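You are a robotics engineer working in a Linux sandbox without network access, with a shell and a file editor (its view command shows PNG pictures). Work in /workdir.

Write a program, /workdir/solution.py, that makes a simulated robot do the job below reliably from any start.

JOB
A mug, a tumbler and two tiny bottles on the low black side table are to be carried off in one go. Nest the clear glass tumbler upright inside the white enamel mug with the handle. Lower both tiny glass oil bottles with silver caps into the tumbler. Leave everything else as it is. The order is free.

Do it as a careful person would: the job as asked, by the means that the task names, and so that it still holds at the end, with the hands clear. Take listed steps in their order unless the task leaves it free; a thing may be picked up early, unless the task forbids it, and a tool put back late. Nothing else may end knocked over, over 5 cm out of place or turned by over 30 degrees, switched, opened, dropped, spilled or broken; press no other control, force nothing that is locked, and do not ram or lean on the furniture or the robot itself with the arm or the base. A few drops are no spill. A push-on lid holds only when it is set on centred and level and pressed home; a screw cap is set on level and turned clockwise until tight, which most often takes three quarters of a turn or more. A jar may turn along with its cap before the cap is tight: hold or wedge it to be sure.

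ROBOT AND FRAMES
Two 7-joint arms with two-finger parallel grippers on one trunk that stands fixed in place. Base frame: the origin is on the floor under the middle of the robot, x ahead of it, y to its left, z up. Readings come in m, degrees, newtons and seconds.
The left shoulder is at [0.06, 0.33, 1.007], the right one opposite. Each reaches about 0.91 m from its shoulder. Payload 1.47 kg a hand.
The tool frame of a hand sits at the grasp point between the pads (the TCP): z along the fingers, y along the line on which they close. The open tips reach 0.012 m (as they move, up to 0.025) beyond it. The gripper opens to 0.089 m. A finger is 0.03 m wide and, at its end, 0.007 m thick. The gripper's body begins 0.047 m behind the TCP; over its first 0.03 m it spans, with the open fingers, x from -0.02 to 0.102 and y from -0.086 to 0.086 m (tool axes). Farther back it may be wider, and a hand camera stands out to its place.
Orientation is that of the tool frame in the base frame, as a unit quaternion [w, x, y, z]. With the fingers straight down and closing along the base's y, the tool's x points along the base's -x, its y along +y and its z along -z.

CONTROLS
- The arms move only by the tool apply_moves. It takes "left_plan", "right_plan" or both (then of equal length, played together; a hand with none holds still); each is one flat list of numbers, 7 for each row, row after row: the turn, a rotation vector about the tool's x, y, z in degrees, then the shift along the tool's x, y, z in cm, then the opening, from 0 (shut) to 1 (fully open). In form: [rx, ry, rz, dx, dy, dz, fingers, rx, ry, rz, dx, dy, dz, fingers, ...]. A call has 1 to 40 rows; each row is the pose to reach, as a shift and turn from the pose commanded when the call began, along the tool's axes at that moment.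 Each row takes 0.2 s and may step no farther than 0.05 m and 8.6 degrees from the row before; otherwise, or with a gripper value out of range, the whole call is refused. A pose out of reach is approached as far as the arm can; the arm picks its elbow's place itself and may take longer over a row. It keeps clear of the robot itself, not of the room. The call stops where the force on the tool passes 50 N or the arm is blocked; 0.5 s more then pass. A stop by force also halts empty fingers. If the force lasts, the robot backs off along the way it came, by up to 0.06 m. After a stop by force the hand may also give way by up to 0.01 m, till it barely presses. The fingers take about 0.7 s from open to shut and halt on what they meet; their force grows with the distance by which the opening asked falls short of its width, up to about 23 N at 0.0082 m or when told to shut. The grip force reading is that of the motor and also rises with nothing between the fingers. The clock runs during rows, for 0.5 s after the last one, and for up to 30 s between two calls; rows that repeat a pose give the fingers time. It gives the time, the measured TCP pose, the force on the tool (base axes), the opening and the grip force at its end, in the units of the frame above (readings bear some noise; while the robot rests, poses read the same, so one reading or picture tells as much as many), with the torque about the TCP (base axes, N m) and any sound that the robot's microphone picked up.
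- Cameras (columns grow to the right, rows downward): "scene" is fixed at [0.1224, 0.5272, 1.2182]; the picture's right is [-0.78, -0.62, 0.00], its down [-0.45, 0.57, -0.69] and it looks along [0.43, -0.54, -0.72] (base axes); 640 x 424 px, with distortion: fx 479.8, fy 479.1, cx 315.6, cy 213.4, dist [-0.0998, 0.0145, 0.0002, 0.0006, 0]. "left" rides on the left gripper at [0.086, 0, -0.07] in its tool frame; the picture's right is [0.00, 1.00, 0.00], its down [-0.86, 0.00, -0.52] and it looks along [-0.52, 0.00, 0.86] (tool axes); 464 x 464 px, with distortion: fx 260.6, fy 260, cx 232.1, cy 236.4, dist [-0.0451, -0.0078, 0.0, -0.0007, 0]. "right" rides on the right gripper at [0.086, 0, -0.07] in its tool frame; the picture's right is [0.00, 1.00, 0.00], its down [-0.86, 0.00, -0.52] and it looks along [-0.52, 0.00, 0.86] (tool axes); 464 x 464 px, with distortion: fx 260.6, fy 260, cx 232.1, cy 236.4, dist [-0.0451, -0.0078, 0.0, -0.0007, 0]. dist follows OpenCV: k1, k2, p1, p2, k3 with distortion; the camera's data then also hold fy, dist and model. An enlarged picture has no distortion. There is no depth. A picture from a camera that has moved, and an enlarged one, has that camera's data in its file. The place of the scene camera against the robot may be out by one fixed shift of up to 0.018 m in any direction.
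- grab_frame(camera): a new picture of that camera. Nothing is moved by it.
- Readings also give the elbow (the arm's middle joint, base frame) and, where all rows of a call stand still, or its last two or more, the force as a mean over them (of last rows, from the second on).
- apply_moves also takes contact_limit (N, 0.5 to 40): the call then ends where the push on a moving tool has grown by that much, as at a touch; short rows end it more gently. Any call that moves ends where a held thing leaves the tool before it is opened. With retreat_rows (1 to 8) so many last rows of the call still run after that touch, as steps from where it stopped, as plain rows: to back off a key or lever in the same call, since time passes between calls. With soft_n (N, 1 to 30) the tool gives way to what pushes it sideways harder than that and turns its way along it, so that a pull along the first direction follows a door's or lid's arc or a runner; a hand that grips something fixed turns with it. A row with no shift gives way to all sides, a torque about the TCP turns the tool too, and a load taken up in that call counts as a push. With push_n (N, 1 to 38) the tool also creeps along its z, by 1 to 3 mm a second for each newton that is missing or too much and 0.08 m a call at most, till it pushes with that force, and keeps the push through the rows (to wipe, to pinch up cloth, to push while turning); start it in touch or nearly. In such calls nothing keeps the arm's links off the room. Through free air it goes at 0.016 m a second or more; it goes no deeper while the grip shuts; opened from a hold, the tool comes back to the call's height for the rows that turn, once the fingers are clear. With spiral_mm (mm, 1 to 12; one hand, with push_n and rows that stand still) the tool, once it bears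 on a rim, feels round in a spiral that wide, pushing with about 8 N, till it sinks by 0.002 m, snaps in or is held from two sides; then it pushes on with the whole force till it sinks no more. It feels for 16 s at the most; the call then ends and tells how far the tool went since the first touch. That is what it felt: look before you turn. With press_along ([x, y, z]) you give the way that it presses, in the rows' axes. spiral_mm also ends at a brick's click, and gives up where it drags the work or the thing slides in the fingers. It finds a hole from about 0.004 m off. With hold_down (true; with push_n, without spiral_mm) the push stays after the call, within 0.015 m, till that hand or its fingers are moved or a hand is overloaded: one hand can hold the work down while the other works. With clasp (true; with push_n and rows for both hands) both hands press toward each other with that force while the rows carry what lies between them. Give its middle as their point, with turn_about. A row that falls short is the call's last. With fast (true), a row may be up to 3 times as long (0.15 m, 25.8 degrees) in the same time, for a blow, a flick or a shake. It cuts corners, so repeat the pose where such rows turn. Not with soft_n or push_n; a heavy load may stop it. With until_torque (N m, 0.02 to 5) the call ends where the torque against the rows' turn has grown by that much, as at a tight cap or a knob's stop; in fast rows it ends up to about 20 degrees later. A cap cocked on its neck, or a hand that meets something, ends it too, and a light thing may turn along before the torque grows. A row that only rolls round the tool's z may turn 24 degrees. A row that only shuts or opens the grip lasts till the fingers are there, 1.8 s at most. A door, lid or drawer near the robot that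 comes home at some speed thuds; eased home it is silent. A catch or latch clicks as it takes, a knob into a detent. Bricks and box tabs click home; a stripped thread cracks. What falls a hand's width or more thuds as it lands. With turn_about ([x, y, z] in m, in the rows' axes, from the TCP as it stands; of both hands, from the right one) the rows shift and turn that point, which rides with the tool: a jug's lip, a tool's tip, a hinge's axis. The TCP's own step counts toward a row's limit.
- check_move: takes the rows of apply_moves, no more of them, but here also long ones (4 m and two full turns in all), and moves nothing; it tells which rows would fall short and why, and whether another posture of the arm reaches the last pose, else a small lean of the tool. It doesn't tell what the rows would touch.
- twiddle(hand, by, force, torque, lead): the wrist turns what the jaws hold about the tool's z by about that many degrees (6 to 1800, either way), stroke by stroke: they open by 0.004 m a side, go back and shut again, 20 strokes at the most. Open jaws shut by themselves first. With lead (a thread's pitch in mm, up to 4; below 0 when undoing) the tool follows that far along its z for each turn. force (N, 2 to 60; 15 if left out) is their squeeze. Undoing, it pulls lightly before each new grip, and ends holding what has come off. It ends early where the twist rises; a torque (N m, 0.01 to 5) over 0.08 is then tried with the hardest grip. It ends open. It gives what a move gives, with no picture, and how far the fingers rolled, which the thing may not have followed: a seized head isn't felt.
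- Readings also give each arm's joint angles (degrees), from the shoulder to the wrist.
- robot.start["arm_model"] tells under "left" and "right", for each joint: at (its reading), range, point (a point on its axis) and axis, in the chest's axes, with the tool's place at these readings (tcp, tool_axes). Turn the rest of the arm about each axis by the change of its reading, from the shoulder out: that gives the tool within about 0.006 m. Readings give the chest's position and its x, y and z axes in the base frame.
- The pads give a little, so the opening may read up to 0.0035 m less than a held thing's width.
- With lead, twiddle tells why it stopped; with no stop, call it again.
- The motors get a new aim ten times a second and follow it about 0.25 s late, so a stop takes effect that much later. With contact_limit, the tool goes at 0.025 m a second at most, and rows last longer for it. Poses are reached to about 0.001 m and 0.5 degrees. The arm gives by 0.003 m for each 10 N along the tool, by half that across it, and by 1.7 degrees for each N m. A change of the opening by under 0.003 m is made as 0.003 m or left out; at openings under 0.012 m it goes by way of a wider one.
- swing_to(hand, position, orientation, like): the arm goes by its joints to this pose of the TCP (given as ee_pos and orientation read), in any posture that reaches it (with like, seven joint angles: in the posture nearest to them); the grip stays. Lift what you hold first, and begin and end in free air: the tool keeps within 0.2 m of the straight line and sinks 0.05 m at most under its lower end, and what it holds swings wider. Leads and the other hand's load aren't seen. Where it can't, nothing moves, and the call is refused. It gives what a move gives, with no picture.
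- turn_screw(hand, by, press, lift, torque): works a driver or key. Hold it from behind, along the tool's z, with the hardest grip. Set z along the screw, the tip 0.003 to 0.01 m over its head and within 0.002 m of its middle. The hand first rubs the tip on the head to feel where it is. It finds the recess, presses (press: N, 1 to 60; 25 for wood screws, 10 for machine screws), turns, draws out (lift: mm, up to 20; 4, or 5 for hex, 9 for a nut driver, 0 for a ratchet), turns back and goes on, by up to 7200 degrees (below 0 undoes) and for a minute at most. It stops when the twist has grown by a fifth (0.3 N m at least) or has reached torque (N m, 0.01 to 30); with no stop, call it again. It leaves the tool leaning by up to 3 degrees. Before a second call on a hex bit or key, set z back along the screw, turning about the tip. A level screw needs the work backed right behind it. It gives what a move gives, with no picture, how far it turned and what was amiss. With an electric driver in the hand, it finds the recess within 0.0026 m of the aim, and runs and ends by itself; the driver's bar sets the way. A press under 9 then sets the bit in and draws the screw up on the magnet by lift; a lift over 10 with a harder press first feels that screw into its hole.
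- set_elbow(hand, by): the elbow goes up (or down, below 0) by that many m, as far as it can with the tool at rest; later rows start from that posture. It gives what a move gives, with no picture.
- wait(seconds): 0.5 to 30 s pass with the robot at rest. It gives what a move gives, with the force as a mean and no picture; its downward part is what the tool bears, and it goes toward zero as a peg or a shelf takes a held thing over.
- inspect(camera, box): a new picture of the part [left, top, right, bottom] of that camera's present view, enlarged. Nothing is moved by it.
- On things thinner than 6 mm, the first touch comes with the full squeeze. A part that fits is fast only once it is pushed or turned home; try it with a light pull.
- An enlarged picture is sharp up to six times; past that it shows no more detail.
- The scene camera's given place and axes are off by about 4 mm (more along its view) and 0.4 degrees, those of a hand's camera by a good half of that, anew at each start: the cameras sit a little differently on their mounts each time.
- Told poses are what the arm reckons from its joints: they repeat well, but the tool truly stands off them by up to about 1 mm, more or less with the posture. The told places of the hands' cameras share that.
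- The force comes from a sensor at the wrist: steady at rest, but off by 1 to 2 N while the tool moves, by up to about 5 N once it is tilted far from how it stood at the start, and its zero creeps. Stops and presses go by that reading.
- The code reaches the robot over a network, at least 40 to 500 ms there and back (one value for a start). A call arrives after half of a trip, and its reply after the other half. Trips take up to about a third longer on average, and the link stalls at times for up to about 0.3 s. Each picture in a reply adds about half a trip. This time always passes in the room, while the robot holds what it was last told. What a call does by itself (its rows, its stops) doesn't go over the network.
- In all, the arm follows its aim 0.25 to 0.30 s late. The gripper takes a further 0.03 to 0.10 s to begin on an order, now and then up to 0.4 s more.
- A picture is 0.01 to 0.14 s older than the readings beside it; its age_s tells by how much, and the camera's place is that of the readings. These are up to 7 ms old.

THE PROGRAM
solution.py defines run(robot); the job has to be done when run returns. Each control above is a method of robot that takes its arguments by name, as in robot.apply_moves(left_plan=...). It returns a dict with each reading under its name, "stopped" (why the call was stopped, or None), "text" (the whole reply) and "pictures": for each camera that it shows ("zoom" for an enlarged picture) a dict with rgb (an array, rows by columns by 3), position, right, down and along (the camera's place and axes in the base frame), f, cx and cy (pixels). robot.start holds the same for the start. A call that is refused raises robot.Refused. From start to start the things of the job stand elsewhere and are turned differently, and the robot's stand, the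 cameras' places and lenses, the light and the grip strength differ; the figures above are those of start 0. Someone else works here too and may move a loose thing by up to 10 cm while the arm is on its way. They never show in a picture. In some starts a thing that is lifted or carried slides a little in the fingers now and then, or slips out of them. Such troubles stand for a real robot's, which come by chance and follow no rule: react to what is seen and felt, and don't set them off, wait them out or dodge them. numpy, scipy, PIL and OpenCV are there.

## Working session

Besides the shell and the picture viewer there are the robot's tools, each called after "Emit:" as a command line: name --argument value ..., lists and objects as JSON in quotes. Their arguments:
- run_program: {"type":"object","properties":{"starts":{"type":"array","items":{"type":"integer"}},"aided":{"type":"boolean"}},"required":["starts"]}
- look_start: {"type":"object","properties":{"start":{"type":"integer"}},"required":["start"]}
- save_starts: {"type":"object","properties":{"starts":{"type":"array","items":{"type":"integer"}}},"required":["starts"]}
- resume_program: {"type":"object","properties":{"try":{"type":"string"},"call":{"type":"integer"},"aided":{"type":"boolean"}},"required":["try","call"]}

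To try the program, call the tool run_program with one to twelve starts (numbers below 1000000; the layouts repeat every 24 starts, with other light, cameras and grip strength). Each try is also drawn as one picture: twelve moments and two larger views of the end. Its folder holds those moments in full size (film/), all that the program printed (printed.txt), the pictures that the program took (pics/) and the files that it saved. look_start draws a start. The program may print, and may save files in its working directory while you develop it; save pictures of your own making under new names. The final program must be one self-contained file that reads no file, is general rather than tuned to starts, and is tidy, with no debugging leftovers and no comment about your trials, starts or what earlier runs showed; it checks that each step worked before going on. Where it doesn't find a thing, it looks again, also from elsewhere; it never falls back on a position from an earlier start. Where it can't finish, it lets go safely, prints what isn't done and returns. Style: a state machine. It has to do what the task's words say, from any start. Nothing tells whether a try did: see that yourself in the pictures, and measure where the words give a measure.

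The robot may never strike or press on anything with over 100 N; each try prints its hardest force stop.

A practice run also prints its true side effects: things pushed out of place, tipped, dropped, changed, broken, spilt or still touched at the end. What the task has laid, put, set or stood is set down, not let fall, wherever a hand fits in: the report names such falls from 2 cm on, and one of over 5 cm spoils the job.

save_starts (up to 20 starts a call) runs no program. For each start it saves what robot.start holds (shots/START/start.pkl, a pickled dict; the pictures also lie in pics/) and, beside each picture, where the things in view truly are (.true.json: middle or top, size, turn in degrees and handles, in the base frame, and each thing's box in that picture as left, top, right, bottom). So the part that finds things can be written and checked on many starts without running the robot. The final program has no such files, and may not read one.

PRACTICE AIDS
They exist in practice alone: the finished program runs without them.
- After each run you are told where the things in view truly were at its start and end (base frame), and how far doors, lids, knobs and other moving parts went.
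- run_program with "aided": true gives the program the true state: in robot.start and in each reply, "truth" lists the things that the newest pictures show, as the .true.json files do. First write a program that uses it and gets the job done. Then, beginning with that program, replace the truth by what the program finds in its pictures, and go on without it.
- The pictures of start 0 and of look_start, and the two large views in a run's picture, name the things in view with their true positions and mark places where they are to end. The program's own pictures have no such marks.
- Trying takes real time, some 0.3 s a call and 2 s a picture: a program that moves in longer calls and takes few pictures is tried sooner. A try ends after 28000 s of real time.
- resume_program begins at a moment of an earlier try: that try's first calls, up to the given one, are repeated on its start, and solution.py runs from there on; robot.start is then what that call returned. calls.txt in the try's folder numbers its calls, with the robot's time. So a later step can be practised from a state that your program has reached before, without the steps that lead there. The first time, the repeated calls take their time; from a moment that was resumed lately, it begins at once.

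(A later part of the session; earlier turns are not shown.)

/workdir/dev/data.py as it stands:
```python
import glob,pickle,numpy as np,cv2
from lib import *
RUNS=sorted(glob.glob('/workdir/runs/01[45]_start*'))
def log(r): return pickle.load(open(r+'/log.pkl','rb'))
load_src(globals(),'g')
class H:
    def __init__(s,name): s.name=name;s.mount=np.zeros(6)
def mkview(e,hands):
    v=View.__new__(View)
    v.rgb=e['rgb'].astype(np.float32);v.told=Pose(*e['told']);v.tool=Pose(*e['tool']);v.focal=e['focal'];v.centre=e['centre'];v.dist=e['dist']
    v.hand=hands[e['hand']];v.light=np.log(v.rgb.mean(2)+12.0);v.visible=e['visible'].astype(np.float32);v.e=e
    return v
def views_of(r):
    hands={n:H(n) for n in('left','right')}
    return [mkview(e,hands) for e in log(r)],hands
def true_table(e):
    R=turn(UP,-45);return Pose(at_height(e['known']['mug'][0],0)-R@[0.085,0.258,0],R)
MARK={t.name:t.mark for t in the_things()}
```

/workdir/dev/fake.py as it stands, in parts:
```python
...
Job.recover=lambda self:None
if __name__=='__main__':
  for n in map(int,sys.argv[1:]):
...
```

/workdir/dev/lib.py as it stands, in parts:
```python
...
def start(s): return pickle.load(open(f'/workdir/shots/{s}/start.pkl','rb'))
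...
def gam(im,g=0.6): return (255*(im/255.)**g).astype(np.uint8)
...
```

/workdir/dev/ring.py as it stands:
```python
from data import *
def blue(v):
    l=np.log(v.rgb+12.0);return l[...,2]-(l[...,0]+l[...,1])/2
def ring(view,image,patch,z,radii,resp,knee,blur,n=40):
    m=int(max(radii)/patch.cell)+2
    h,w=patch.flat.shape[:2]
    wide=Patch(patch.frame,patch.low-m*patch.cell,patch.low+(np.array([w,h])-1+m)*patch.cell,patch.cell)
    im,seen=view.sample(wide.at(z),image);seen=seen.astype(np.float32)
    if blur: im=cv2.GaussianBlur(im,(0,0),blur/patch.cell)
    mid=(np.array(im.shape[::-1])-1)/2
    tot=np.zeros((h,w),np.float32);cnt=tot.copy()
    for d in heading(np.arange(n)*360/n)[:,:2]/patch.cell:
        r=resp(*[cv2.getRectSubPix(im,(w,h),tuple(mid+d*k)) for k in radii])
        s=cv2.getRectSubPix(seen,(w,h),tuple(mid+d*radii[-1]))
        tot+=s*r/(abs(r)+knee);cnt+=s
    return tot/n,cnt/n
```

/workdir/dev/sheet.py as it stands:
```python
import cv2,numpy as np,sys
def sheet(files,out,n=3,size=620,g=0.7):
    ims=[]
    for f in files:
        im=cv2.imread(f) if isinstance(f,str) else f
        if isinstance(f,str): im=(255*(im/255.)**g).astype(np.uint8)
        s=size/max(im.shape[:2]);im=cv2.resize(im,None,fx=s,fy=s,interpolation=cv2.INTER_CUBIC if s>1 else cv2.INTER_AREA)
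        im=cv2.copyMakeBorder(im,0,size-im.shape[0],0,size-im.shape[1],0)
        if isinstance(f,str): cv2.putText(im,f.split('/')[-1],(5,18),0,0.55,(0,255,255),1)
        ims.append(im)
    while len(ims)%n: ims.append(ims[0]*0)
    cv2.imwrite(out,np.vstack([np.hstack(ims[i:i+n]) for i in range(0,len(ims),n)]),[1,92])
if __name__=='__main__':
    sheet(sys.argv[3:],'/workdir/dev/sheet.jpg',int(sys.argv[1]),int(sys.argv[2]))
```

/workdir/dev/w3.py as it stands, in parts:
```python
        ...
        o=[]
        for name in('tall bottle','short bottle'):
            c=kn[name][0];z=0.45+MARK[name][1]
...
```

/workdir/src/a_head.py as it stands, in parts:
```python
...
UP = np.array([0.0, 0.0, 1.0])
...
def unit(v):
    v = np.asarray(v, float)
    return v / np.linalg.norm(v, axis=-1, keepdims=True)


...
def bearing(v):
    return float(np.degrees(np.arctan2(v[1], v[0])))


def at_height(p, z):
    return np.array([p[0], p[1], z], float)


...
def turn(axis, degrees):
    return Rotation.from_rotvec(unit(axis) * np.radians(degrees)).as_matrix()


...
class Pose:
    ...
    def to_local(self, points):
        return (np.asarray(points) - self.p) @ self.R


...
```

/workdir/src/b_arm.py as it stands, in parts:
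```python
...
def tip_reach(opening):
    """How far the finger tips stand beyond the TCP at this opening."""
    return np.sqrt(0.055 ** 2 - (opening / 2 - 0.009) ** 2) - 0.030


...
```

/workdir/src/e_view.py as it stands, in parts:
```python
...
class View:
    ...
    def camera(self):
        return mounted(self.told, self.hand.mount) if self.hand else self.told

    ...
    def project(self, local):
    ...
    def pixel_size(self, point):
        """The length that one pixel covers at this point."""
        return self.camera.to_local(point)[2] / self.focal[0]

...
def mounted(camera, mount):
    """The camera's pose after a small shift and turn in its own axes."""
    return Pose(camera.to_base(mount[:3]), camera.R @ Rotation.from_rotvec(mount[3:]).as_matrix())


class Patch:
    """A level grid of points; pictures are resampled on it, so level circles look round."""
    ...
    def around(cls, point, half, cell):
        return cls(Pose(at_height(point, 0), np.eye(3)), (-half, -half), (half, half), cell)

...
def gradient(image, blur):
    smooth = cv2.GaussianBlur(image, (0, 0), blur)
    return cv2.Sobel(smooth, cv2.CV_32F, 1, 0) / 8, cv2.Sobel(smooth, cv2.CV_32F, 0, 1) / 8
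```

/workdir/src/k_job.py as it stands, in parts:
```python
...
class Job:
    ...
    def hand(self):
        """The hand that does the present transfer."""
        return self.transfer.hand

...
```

View /workdir/dev/sheet.jpg

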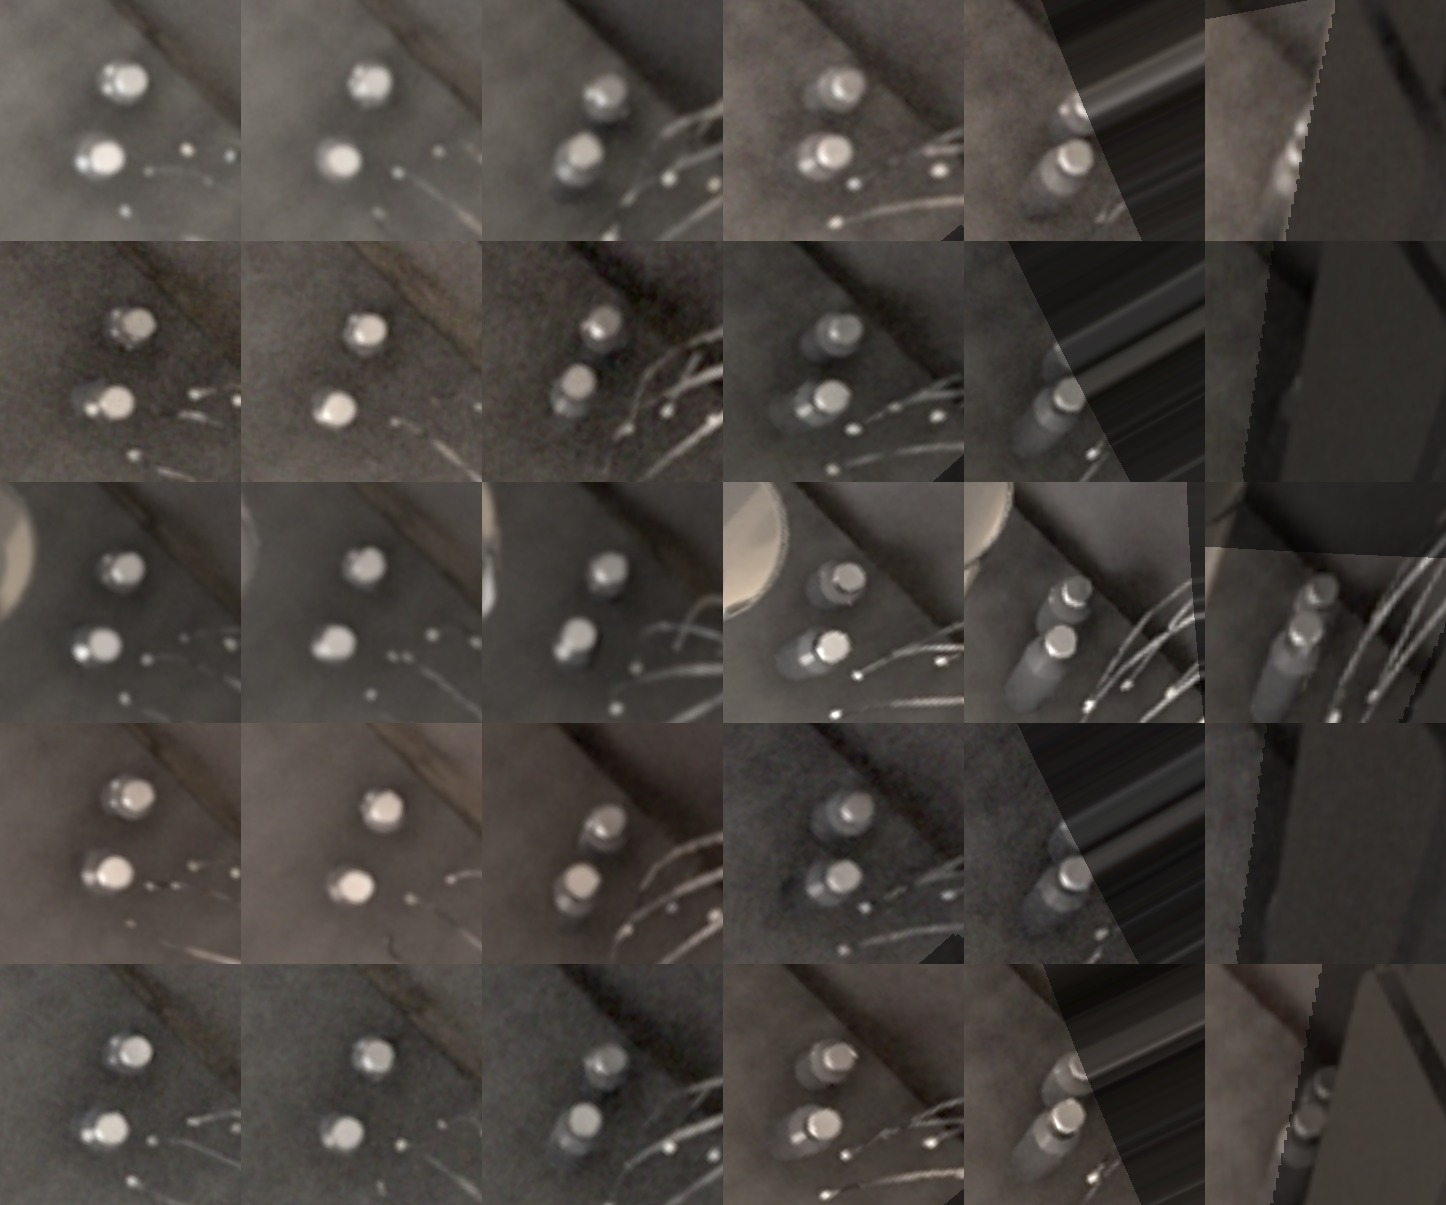

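```bash
cd /workdir/dev; cat > b1.py <<'EOF'
from ring import *
import sys,pickle
def mk(k): return lambda a,b,c:(a+c)/2-b-k*abs(a-c)/2
def score(v,name,P,z):
    px=v.pixel_size(at_height(P.frame.p,z));fine=px<0.0008
    bl=0.0003 if fine else 0
    if name=='mug': return ring(v,-blue(v),P,z,(0.0405,0.0435,0.0465),mk(.3),0.08,bl)
    if name=='tumbler': return ring(v,v.light,P,z,(0.0387-.0027,0.0387,0.0387+.0027),mk(.3),0.08,bl)
    w=max(0.0008,1.2*px)
    return ring(v,v.light,P,z,(0.0067-w,0.0067+w),lambda a,b:a-b,0.5,bl,20)
def peak(P,m):
    i,j=np.unravel_index(m.argmax(),m.shape)
    if not(0<i<m.shape[0]-1 and 0<j<m.shape[1]-1): return P.flat[i,j].copy(),0
    f=lambda a,b,c:(a-c)/(2*(a-2*b+c)-1e-9)
    return P.flat[i,j]+P.cell*np.array([f(*m[i,j-1:j+2]),f(*m[i-1:i+2,j]),0]),m[i,j]
def fit(v,name,c,half=0.009,cell=0.0004):
    P=Patch.around(c,half,cell);m,cnt=score(v,name,P,c[2]);p,s=peak(P,m)
    return at_height(p,c[2]),s,cnt.mean()
N=['mug','tumbler','tall bottle','short bottle']
def top(e,n):
    c=e['known'][n][0].copy()
    if c[2]<0.455: c[2]=0.45
    return c+MARK[n][1]*UP
def bundle(obs,hands,start):
    names=list(start)
    def res(x):
        out=[(x[:12].reshape(2,6)/[.0023,.0023,.0035,.004,.004,.004]).ravel()]
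        for v,n,d,sig in obs:
            cam=mounted(v.told,x[:6] if v.hand.name=='left' else x[6:12]);k=12+2*names.index(n)
            l=cam.to_local([x[k],x[k+1],start[n][2]]);out.append((l[:2]-d*l[2])/sig)
        return np.concatenate(out)
    r=least_squares(res,np.concatenate([np.zeros(12)]+[start[n][:2] for n in names]),loss='soft_l1',f_scale=2,x_scale=0.001)
    hands['left'].mount,hands['right'].mount=r.x[:6],r.x[6:12]
    return {n:at_height(r.x[12+2*k:],start[n][2]) for k,n in enumerate(names)},r.fun[12:]
if __name__=='__main__':
  E={}
  for r in RUNS:
    V,hands=views_of(r);S=V[:10];obs=[]
    st={n:top(S[9].e,n) for n in N}
    for v in S:
        for n in N:
            p,s,c=fit(v,n,st[n])
            if c>0.6 and s>0.25*c:
                l=v.camera.to_local(p);obs.append((v,n,l[:2]/l[2],0.0007))
    got,f=bundle(obs,hands,st)
    print(r[-7:],len(obs),'rms',np.sqrt(np.mean(f**2)).round(1),[(1000*(got[n]-st[n])[:2]).round(1).tolist() for n in N],(1000*hands['left'].mount).round(1),(1000*hands['right'].mount).round(1))
    o=[]
    for v in V[10:]:
        e=v.e
        if e['kind']=='confirm':
            c=top(e,e['thing']);p,s,cnt=fit(v,e['thing'],c,0.012);d=1000*(p-c)@v.tool.R
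            d=1000*(p-c);o.append(f"{e['thing'][:2]}{e['hand'][0]} {np.hypot(*d[:2]):.1f}")
            E.setdefault((e['thing'],e['hand'],e['loaded'],c[2]>0.555),[]).append([*(d@turn(UP,bearing(v.tool.R[:,0])))[:2],s,cnt])
    print('     ',' '.join(o))
  for k,a in E.items():
    a=np.array(a);print(k,len(a),'mean',a.mean(0).round(2),'sd',a.std(0).round(2),'max',np.abs(a[:,:2]).max(0).round(1),'min score',a[:,2].min().round(2))
EOF
python3 b1.py
```

```text
_start0 18 rms 0.8 [[-0.8, 2.1], [5.3, -2.8], [-1.4, -0.6], [-1.2, 0.3]] [  3.8  -2.8  -5.9 -10.   -0.5  -0.3] [ 0.2  0.9  2.  -0.4 -0.4  1.4]
      tul 3.9 tul 3.8 mul 2.8 tul 1.3 mul 3.0 tar 3.4 tar 3.5 tal 3.1 tul 3.7 tul 2.9 shr 2.5 shr 3.1 shl 2.5 tul 2.6 tul 3.2
start21 27 rms 0.7 [[-0.8, -1.0], [1.2, -0.7], [-1.2, 0.3], [-0.8, 1.0]] [-1.6  0.6 -2.6 -1.1  5.  -5.6] [-1.2  2.7  3.9  0.5 -0.7 -1.3]
      tul 1.8 mul 2.1 tul 1.6 mul 0.0 tar 1.8 tar 1.7 tal 0.4 tul 1.4 tul 3.3 shr 2.2 shr 1.6 shl 0.4 tul 1.6 tul 2.9
_start3 26 rms 1.7 [[-2.8, 0.5], [-1.9, -0.8], [-0.6, -0.4], [-2.5, -1.2]] [ 0.3 -0.7 -3.7 -1.4  0.9  0.3] [ 4.6 -1.7  0.1 -2.8  1.8 -4.5]
      tul 2.7 tul 3.3 mul 1.5 tul 4.0 mul 2.0 tar 1.7 tar 1.8 tal 3.3 tul 4.0 tul 4.9 shr 1.8 shr 0.8 shl 3.4 tul 3.5 tul 4.5
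_start9 30 rms 1.1 [[-0.7, 1.5], [1.2, -0.2], [-0.9, 0.8], [-2.3, -0.3]] [ 0.7 -3.5 -7.2 -3.3  1.8 -0. ] [ 2.1  0.4 -3.5  2.8 -0.8 -5.7]
      tul 3.6 tul 3.2 mul 3.9 tul 3.0 mul 3.4 tar 3.1 tar 3.2 tal 1.2 tul 3.0 tul 2.7 shr 3.0 shr 3.5 shl 2.9 tul 1.9 tul 3.3
start10 29 rms 1.0 [[-1.1, -1.3], [0.6, -1.8], [-1.5, -0.6], [-0.9, -1.6]] [ 1.8  0.3 -1.4  3.7  3.9 -0.8] [-1.3  1.7  0.4 -1.1  1.5  2.5]
      tul 2.1 mul 1.7 tul 1.2 mul 1.2 tar 3.1 tar 2.8 tal 1.1 tul 1.4 tul 2.4 shr 3.4 shr 3.5 shl 1.8 tul 2.3 tul 4.2
start11 27 rms 1.0 [[-0.3, 0.9], [0.9, 1.3], [-0.2, 1.6], [-0.0, 2.3]] [ 4.1 -1.1 -5.1 -3.4  3.9 -0.5] [ 1.3  0.8 -1.5  1.5  0.8 -0.1]
      tul 1.0 mul 1.8 tul 0.5 mul 0.8 tar 1.5 tar 0.9 tal 1.2 tul 1.2 tul 2.1 shr 1.4 shr 1.0 shl 0.9 tul 1.9 tul 2.4
start14 28 rms 1.0 [[-1.1, 0.9], [1.5, 0.3], [0.9, -0.4], [-0.4, -0.2]] [ 1.3 -2.6 -0.3 -2.1  2.6 -4.2] [ 0.5  3.7  1.1 -3.8  1.8  1.8]
      tul 3.7 mul 1.2 tul 3.6 mul 2.1 tar 0.7 tar 1.2 tal 0.5 tul 2.8 tul 2.7 shr 0.8 shr 0.8 shl 3.2 tul 2.7 tul 2.3
start19 25 rms 1.7 [[-1.1, -0.5], [0.3, -0.4], [-1.2, 1.3], [-1.4, 0.4]] [ 0.1  2.2  0.8  2.1  3.2 -0.1] [ 0.1  0.4  5.1 -0.  -2.8 -0.5]
      tul 1.3 mul 2.3 tul 0.7 mul 0.7 tar 1.7 tar 1.0 tal 1.5 tul 0.3 tul 2.1 shr 2.2 shr 1.1 shl 1.7 tul 0.7 tul 2.1
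_start2 26 rms 0.8 [[-2.6, 1.0], [0.1, 0.3], [-0.8, 1.2], [-0.2, 1.6]] [ 1.6  1.6 -1.3 -3.   0.3 -3.9] [-0.6  0.6 -3.7 -7.1  9.3  0.9]
      tul 0.6 mul 1.1 tul 1.7 mul 1.5 tar 2.8 tar 2.3 tal 1.5 tul 1.3 tul 1.3 shr 2.5 shr 2.7 shl 2.5 tul 1.2 tul 0.9
start23 25 rms 1.0 [[-1.2, 1.9], [1.7, 0.6], [0.2, 1.8], [0.7, 2.3]] [-0.5  0.2 -7.2 -4.7 -1.2 -8.3] [ 0.9  0.  -2.3 -2.4  3.4 -3.4]
      tul 1.7 mul 1.0 tul 1.9 mul 2.0 tar 1.4 tar 1.5 tal 1.4 tul 2.0 tul 2.2 shr 1.6 shr 0.9 shl 0.7 tul 1.8 tul 2.3
_start4 27 rms 1.0 [[0.1, 0.7], [1.2, -0.2], [-0.4, 0.2], [-0.4, 0.3]] [-1.2  2.  -3.1  0.2 -1.3 -0.9] [-1.2 -1.9 -0.8 -0.1 -3.2  1.3]
      tul 3.0 mul 1.5 tul 3.4 mul 2.1 tar 1.1 tar 1.5 tal 1.4 tul 4.1 tul 4.1 shr 1.1 shr 1.0 shl 3.8 tul 3.6 tul 4.3
_start6 24 rms 0.5 [[0.2, 1.9], [0.8, 1.6], [0.2, 1.8], [-0.5, 1.1]] [-0.1  1.4 -3.1 -0.8 -0.2 -2. ] [ 0.9  3.  -2.6 -1.5  3.5 -0.2]
      tul 0.8 mul 2.1 tul 1.3 mul 1.4 tar 0.1 tar 0.8 tal 1.9 tul 1.1 tul 1.3 shl 2.0 shl 1.7 shl 2.4 tul 0.7 tul 0.4
('tumbler', 'left', False, np.False_) 15 mean [ 0.48 -0.88  0.45  0.99] sd [2.14 1.26 0.21 0.03] max [3.6 3.1] min score 0.22
('mug', 'left', True, np.False_) 12 mean [-0.03 -0.84  0.39  1.  ] sd [1.55 1.09 0.02 0.  ] max [3.  2.6] min score 0.35
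('tumbler', 'left', False, np.True_) 36 mean [ 1.23 -1.35  0.45  0.98] sd [1.32 1.55 0.07 0.02] max [3.9 4.1] min score 0.27
('mug', 'left', False, np.False_) 12 mean [ 0.87 -0.35  0.53  1.  ] sd [1.37 0.98 0.06 0.  ] max [2.6 2.5] min score 0.4
('tall bottle', 'right', False, np.False_) 24 mean [-0.96  0.39  0.54  1.  ] sd [1.38 1.17 0.08 0.  ] max [3.1 2.8] min score 0.37
('tall bottle', 'left', False, np.False_) 12 mean [ 0.21 -0.56  0.4   1.  ] sd [1.26 1.07 0.05 0.  ] max [2.9 2.7] min score 0.34
('tumbler', 'left', True, np.True_) 24 mean [ 1.6  -0.99  0.5   0.79] sd [1.11 0.95 0.08 0.05] max [3.6 2.9] min score 0.32
('short bottle', 'right', False, np.False_) 22 mean [-1.19  0.2   0.52  1.  ] sd [1.27 1.25 0.06 0.  ] max [3.5 2.7] min score 0.37
('short bottle', 'left', False, np.False_) 14 mean [ 0.16 -0.42  0.43  1.  ] sd [1.97 1.18 0.07 0.  ] max [3.5 2.2] min score 0.31
```

```bash
cd /workdir/dev; sed -i "s/v.centre=e\['centre'\]/v.centre=e['centre']-0.5*(not e.get('half'))/" data.py; python3 b1.py | tail -33
```

```text
_start0 18 rms 0.8 [[-0.8, 2.0], [5.3, -2.8], [-1.4, -0.6], [-1.1, 0.3]] [ 3.5 -2.9 -5.7 -8.5 -1.8 -0.4] [-0.1  0.5  2.1  0.5 -1.5  0.7]
      tul 3.9 tul 3.6 mul 2.7 tul 1.6 mul 3.2 tar 3.1 tar 3.4 tal 2.2 tul 4.0 tul 3.1 shr 2.2 shr 2.9 shl 2.4 tul 2.8 tul 3.3
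start21 29 rms 1.6 [[-0.9, -0.9], [1.3, -0.9], [-0.9, 0.5], [-1.6, 1.1]] [-2.4 -0.4 -2.8 -1.8  5.5 -6.7] [-1.1  2.8  4.2  2.4 -2.1 -3.3]
      tul 1.5 mul 1.2 tul 1.5 mul 1.1 tar 1.8 tar 1.6 tal 0.8 tul 1.6 tul 2.6 shr 2.1 shr 1.5 shl 0.7 tul 2.0 tul 2.3
_start3 26 rms 1.6 [[-2.9, 0.6], [-2.0, -1.1], [-0.4, -0.3], [-2.6, -1.0]] [ 0.3 -1.4 -4.1 -1.4 -0.2 -0.6] [ 3.9 -2.2  0.3 -2.2  1.4 -5.2]
      tul 2.3 tul 2.7 mul 2.1 tul 4.6 mul 2.7 tar 1.0 tar 1.3 tal 3.6 tul 4.4 tul 5.1 shr 0.9 shr 0.2 shl 3.9 tul 4.0 tul 4.7
_start9 30 rms 1.1 [[-0.8, 1.5], [1.3, -0.2], [-0.9, 0.7], [-2.2, -0.3]] [ 0.4 -3.8 -7.2 -2.3  0.8 -0.1] [ 1.8  0.  -3.4  3.7 -1.8 -6.1]
      tul 3.8 tul 3.6 mul 4.1 tul 3.2 mul 3.6 tar 3.1 tar 3.0 tal 1.7 tul 3.2 tul 2.5 shr 2.4 shr 3.3 shl 3.6 tul 2.6 tul 3.3
start10 29 rms 1.7 [[-1.1, -1.2], [0.3, -2.0], [-1.5, -0.5], [-1.2, -1.7]] [ 1.7  0.  -1.4  4.8  2.3 -0.4] [-1.1  1.5  0.2 -0.1 -0.2  1.2]
      tul 1.6 mul 1.3 tul 0.7 mul 0.5 tar 3.0 tar 2.4 tal 1.4 tul 2.0 tul 2.7 shr 3.3 shr 3.4 shl 1.4 tul 2.5 tul 4.4
start11 29 rms 1.7 [[-0.4, 1.2], [0.5, 1.2], [-0.2, 1.5], [-0.3, 2.4]] [ 3.7 -1.5 -5.7 -2.6  3.3 -0. ] [ 1.   0.4 -2.   1.6  0.3 -1.6]
      tul 1.2 mul 1.2 tul 0.8 mul 1.0 tar 2.0 tar 1.5 tal 1.0 tul 2.0 tul 2.6 shr 1.9 shr 1.5 shl 1.7 tul 2.4 tul 3.1
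start14 28 rms 1.0 [[-1.1, 0.9], [1.5, 0.3], [1.0, -0.3], [-0.4, -0.2]] [ 0.9 -2.9 -0.1 -1.2  1.8 -4.1] [ 0.2  3.5  1.2 -2.5  0.6  1.6]
      tul 4.0 mul 1.5 tul 3.5 mul 2.3 tar 0.5 tar 1.3 tal 0.3 tul 2.9 tul 2.7 shr 0.7 shr 0.8 shl 3.4 tul 2.9 tul 2.4
start19 24 rms 1.7 [[-1.2, -0.4], [0.3, -0.4], [-1.0, 1.3], [-1.4, 0.5]] [-0.3  1.6  0.4  2.   2.7 -0. ] [-0.3  0.1  5.1  1.1 -3.8 -0.7]
      tul 0.6 mul 1.6 tul 1.2 mul 0.7 tar 1.5 tar 0.8 tal 1.2 tul 0.9 tul 2.3 shr 1.6 shr 0.8 shl 1.6 tul 0.8 tul 0.6
_start2 27 rms 0.9 [[-2.6, 1.3], [0.1, 0.2], [-0.7, 1.1], [-0.0, 1.5]] [ 1.3  1.2 -1.5 -2.1 -0.8 -3.7] [-0.2 -0.  -3.5 -6.6  6.5 -0.2]
      tul 1.0 mul 1.7 tul 2.0 mul 2.1 tar 2.8 tar 2.4 tal 1.2 tul 1.4 tul 1.2 shr 2.5 shr 2.8 shl 0.7 tul 1.2 tul 0.7
start23 25 rms 0.9 [[-1.2, 1.8], [1.7, 0.7], [0.2, 1.9], [0.7, 2.4]] [-0.7 -0.  -7.1 -3.3 -2.6 -8.3] [ 0.5 -0.2 -2.2 -1.   2.2 -3.6]
      tul 2.0 mul 1.5 tul 2.1 mul 2.5 tar 2.0 tar 1.9 tal 1.7 tul 2.3 tul 1.9 shr 2.1 shr 1.3 shl 0.2 tul 2.6 tul 1.9
_start4 27 rms 0.9 [[0.2, 0.7], [1.2, -0.2], [-0.4, 0.3], [-0.3, 0.3]] [-1.3  1.8 -3.   1.4 -2.8 -0.9] [-1.6 -2.2 -0.7  1.  -4.1  0.8]
      tul 3.0 mul 1.5 tul 3.7 mul 2.5 tar 0.6 tar 1.0 tal 1.8 tul 3.5 tul 4.0 shr 0.6 shr 0.6 shl 4.1 tul 3.8 tul 4.2
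_start6 26 rms 0.7 [[0.0, 2.0], [0.8, 1.6], [0.5, 1.9], [-0.6, 1.1]] [-0.7 -0.1 -3.9 -3.4 -0.7 -2. ] [ 0.4  2.6 -2.5 -0.6  2.8 -0.5]
      tul 1.3 mul 1.1 tul 0.4 mul 0.5 tar 0.8 tar 0.8 tal 0.8 tul 0.7 tul 0.1 shl 0.9 shl 0.8 shl 1.3 tul 1.2 tul 0.7
('tumbler', 'left', False, np.False_) 15 mean [ 1.05 -0.57  0.45  0.99] sd [2.04 1.23 0.21 0.03] max [3.8 3.2] min score 0.21
('mug', 'left', True, np.False_) 12 mean [ 0.53 -0.48  0.39  1.  ] sd [1.44 1.12 0.02 0.  ] max [3.5 2.2] min score 0.36
('tumbler', 'left', False, np.True_) 36 mean [ 1.67 -0.95  0.45  0.98] sd [1.22 1.59 0.07 0.02] max [4.2 4. ] min score 0.28
('mug', 'left', False, np.False_) 12 mean [1.43 0.04 0.53 1.  ] sd [1.26 1.01 0.07 0.  ] max [3.  2.2] min score 0.38
('tall bottle', 'right', False, np.False_) 24 mean [-0.52  0.7   0.54  1.  ] sd [1.45 1.09 0.08 0.  ] max [3.  2.7] min score 0.38
('tall bottle', 'left', False, np.False_) 12 mean [ 0.7  -0.02  0.4   1.  ] sd [1.02 1.12 0.05 0.  ] max [2.6 2.4] min score 0.34
('tumbler', 'left', True, np.True_) 24 mean [ 2.2  -0.62  0.5   0.79] sd [0.89 0.92 0.08 0.05] max [3.9 2.7] min score 0.33
('short bottle', 'right', False, np.False_) 22 mean [-0.79  0.51  0.51  1.  ] sd [1.33 1.22 0.06 0.  ] max [3.4 2.7] min score 0.37
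('short bottle', 'left', False, np.False_) 14 mean [ 1.02 -0.07  0.43  1.  ] sd [1.74 1.12 0.07 0.  ] max [3.9 1.9] min score 0.31
```

```bash
cd /workdir/dev; python3 - <<'EOF'
from data import *
from sheet import sheet
ims=[]
for r in (RUNS[0],RUNS[3],RUNS[6]):
  V,hands=views_of(r)
  for h in('left','right'):
    S=[v for v in V[:10] if v.hand.name==h]
    v=S[0];print(r[-7:],h,v.tool.to_local(v.told.p).round(4),(v.tool.R.T@v.told.R)[:,2].round(3),v.focal,v.centre,v.dist)
    m=np.mean([v.rgb for v in S],0)
    ims.append(cv2.resize(gam(np.clip(m*1.3,0,255)[260:464,:,::-1],0.7),None,fx=2,fy=2,interpolation=cv2.INTER_CUBIC))
cv2.imwrite('sheet.jpg',np.vstack([np.hstack(ims[i:i+2]) for i in(0,2,4)]))
EOF
```

```text
_start0 left [ 0.0858 -0.0007 -0.0695] [-0.518 -0.001  0.856] [260.6 260. ] [231.6 235.9] [-0.0451 -0.0078  0.     -0.0007  0.    ]
_start0 right [ 0.0862 -0.0003 -0.0705] [-0.519 -0.002  0.855] [260.6 260. ] [231.6 235.9] [-0.0451 -0.0078  0.     -0.0007  0.    ]
_start9 left [ 0.0859  0.0002 -0.07  ] [-0.518 -0.     0.855] [260.6 260. ] [231.6 235.9] [-0.0451 -0.0078  0.     -0.0007  0.    ]
_start9 right [ 0.0861  0.0005 -0.0701] [-0.519 -0.001  0.855] [260.6 260. ] [231.6 235.9] [-0.0451 -0.0078  0.     -0.0007  0.    ]
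start14 left [ 0.0853 -0.0004 -0.0699] [-0.517  0.001  0.856] [260.6 260. ] [231.6 235.9] [-0.0451 -0.0078  0.     -0.0007  0.    ]
start14 right [ 0.0862 -0.0002 -0.0702] [-0.518 -0.     0.856] [260.6 260. ] [231.6 235.9] [-0.0451 -0.0078  0.     -0.0007  0.    ]
```

View /workdir/dev/sheet.jpg

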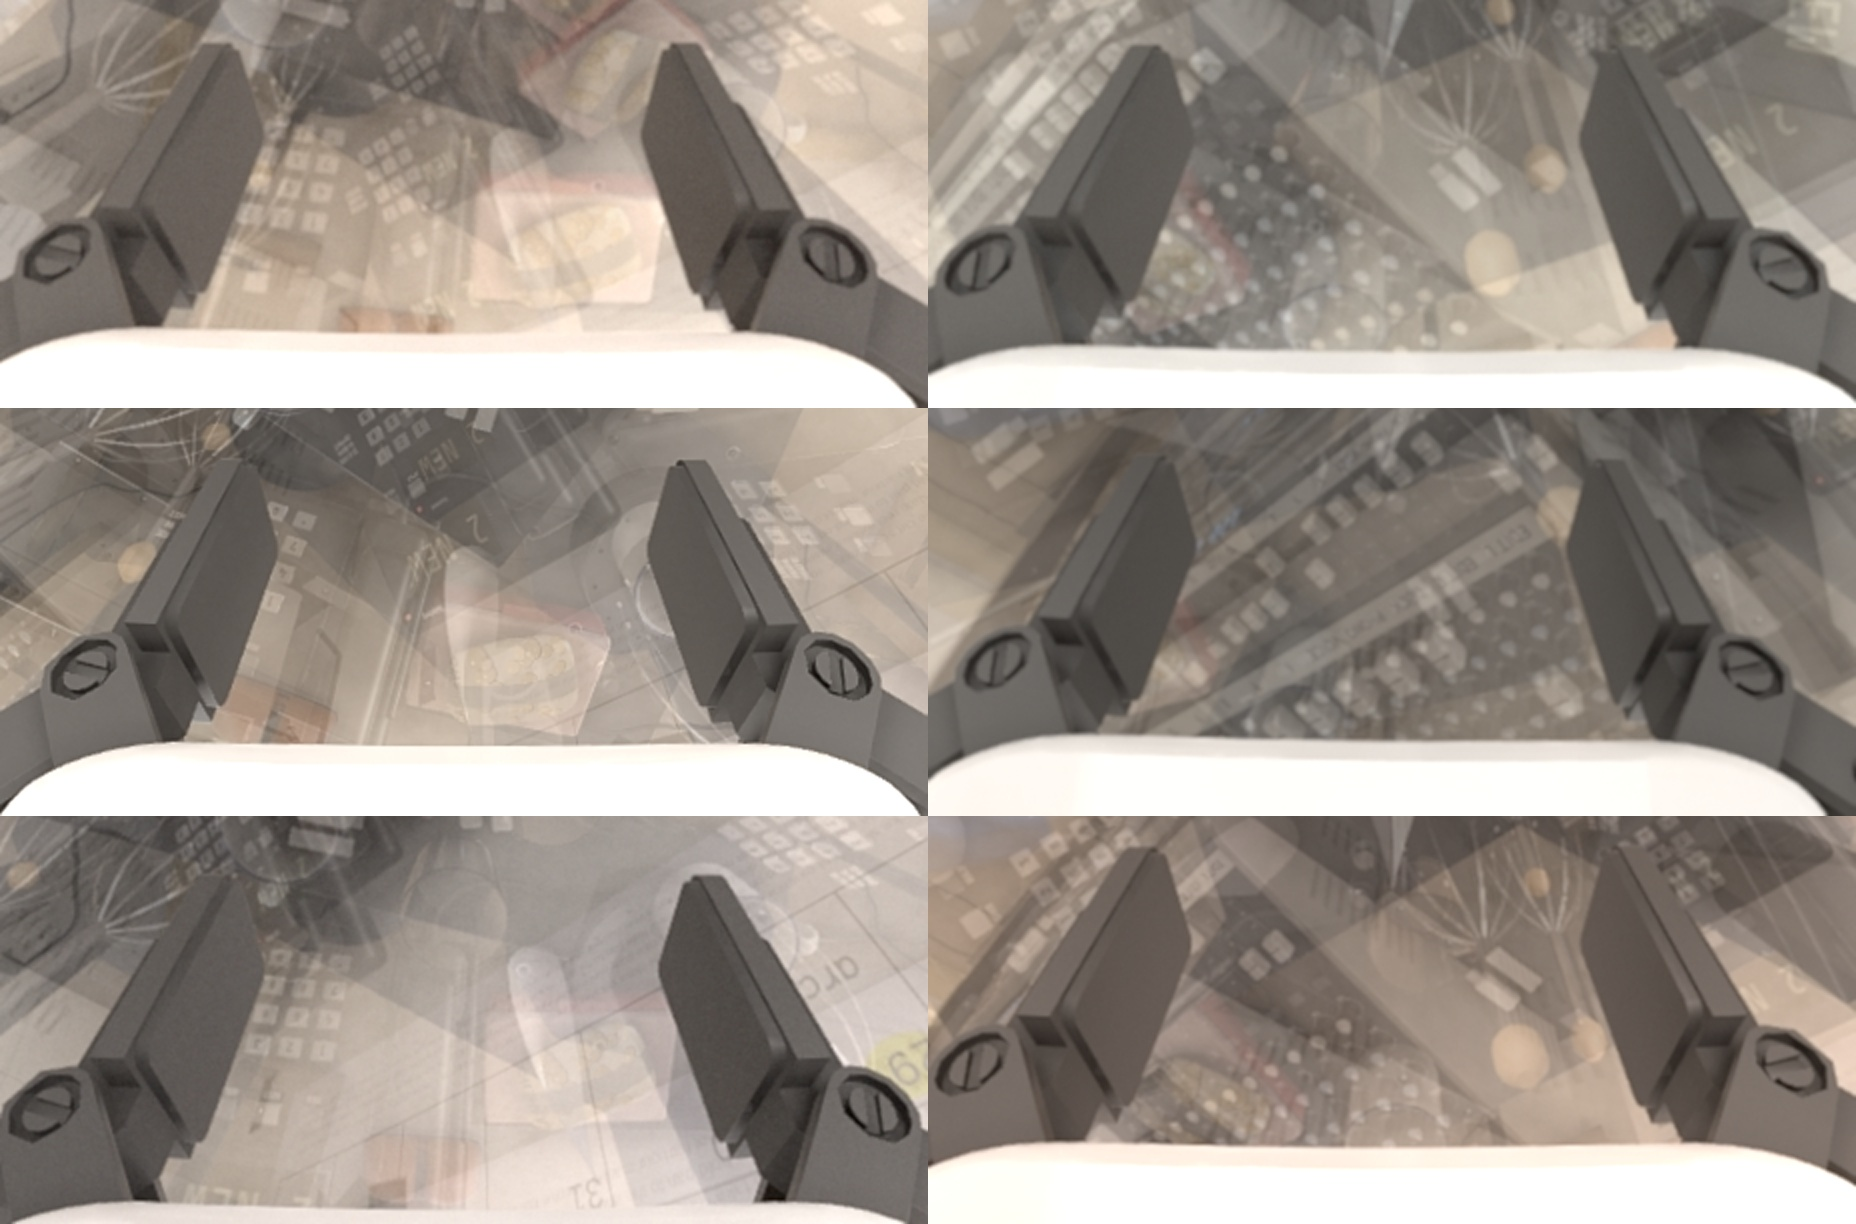

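```bash
cd /workdir/dev; python3 - <<'EOF'
from data import *
for r in RUNS[:2]:
  V,hands=views_of(r)
  for h in('left','right'):
    a=np.array([np.r_[1000*v.tool.to_local(v.told.p),1000*Rotation.from_matrix(turn([0,1,0],31.2)@v.tool.R.T@v.told.R@turn([0,0,1],-90)).as_rotvec()] for v in V if v.hand.name==h])
    print(h,a.mean(0).round(2),a.std(0).round(2),a[:4].round(1).tolist())
EOF
cat > f1.py <<'EOF'
from b1 import *
from scipy.optimize import minimize
def outline(G,half=0.0444):
    xw,xf,yo,yi,tip,sl=G
    pts=[];dirs=[]
    for s in(-1,1):
        A=[xw,s*(half+yo+sl),tip-0.034];B=[xw,s*(half+yo),tip];C=[xw,s*(half+yi),tip];D=[-xf,s*(half+yi),tip];E=[-xf,s*(half+yi),tip-0.036]
        for a,b,n in((A,B,10),(B,C,3),(C,D,10),(D,E,10)):
            a,b=np.array(a),np.array(b)
            for k in np.linspace(0,1,n+4)[2:-2]: pts.append(a+(b-a)*k);dirs.append(s*unit(b-a))
    return np.array(pts),np.array(dirs)
def setup(S):
    v=S[0];cam=Pose(v.tool.to_local(v.told.p),v.tool.R.T@v.told.R)
    m=np.mean([w.light for w in S],0).astype(np.float32)
    return v,cam,m
if __name__=='__main__':
  ims=[]
  for r in (RUNS[0],RUNS[3],RUNS[6]):
    V,hands=views_of(r)
    for h in('left','right'):
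      S=[v for v in V[:10] if v.hand.name==h]
      v,cam,m=setup(S);G=(0.015,0.015,0.007,0,tip_reach(0.0888),0.0)
      pts,dirs=outline(G)
      px=v.project(cam.to_local(pts));t=unit(v.project(cam.to_local(pts+1e-4*dirs))-px);nrm=np.stack([-t[:,1],t[:,0]],1)
      gx,gy=gradient(m,1.2)
      def sc(px):
          p=px.astype(np.float32);g=cv2.remap(gx,p[...,0],p[...,1],1)*nrm[:,0]+cv2.remap(gy,p[...,0],p[...,1],1)*nrm[:,1]
          return (g/(abs(g)+0.08)).mean(-1)
      st=np.array(list(itertools.product(np.arange(-8,8.1,.5),np.arange(-8,8.1,.5),np.arange(-10,10.1,1))))/1000
      s=sc(v.project(cam.to_local(pts)-st[:,None]));k=s.argmax();print(r[-7:],h,st[k]*1000,s[k].round(2),s.min().round(2))
      im=cv2.resize(gam(np.clip(np.mean([w.rgb for w in S],0)*1.3,0,255)[260:464,:,::-1],0.7),None,fx=2,fy=2,interpolation=cv2.INTER_CUBIC)
      for p in v.project(cam.to_local(pts)-st[k]): cv2.circle(im,tuple(((p+.5-[0,260])*2-.5).round().astype(int).tolist()),1,(0,0,255),-1)
      ims.append(im)
  cv2.imwrite('sheet.jpg',np.vstack([np.hstack(ims[i:i+2]) for i in(0,2,4)]))
EOF
python3 f1.py
```

```text
left [ 85.62   0.16 -69.64   0.91   0.93   1.85] [0.67 0.5  0.22 1.28 1.2  1.35] [[85.8, -0.7, -69.5, 1.0, 0.5, 1.3], [85.4, -0.8, -69.5, 0.6, 1.9, 1.2], [85.9, -0.2, -69.9, 2.3, 2.5, -1.6], [85.8, 0.3, -69.5, 1.4, 2.5, 1.3]]
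right [ 85.54  -0.15 -70.73  -0.66   0.74   1.35] [0.43 0.37 0.24 1.51 1.17 1.49] [[86.2, -0.3, -70.5, 2.0, -0.8, -0.3], [86.0, 0.2, -70.5, 2.1, 0.9, -0.7], [85.6, 0.5, -70.5, -0.3, 1.0, 1.0], [85.1, 0.1, -70.8, -0.3, 1.8, 1.9]]
left [ 85.07   0.19 -69.78   0.36   0.91   1.76] [0.41 0.41 0.17 0.81 1.19 1.09] [[85.9, -0.5, -69.6, 1.2, 0.4, 1.2], [85.3, -1.0, -69.9, 1.5, 3.6, 0.9], [86.1, -0.2, -69.8, -0.3, 2.3, 4.3], [85.7, 0.1, -69.5, -0.1, 1.0, 3.1]]
right [ 85.52  -0.11 -70.77  -0.22   1.53   1.54] [0.43 0.38 0.25 1.31 0.57 0.98] [[86.4, 0.2, -70.6, 1.4, 1.0, 2.1], [85.1, 0.1, -70.6, 1.2, 2.2, 2.7], [85.8, 0.6, -70.7, 0.4, 1.7, 1.3], [85.1, -0.3, -70.8, -0.0, 1.7, 0.9]]
_start0 left [3.5 0.  1. ] 0.41 -0.14
_start0 right [2. 0. 4.] 0.44 -0.16
_start9 left [ 0.5 -1.5 -1. ] 0.39 -0.14
_start9 right [ 2.5 -2.5 -2. ] 0.32 -0.15
start14 left [ 1.  -2.5  6. ] 0.44 -0.1
start14 right [1.5 3.  5. ] 0.4 -0.18
```

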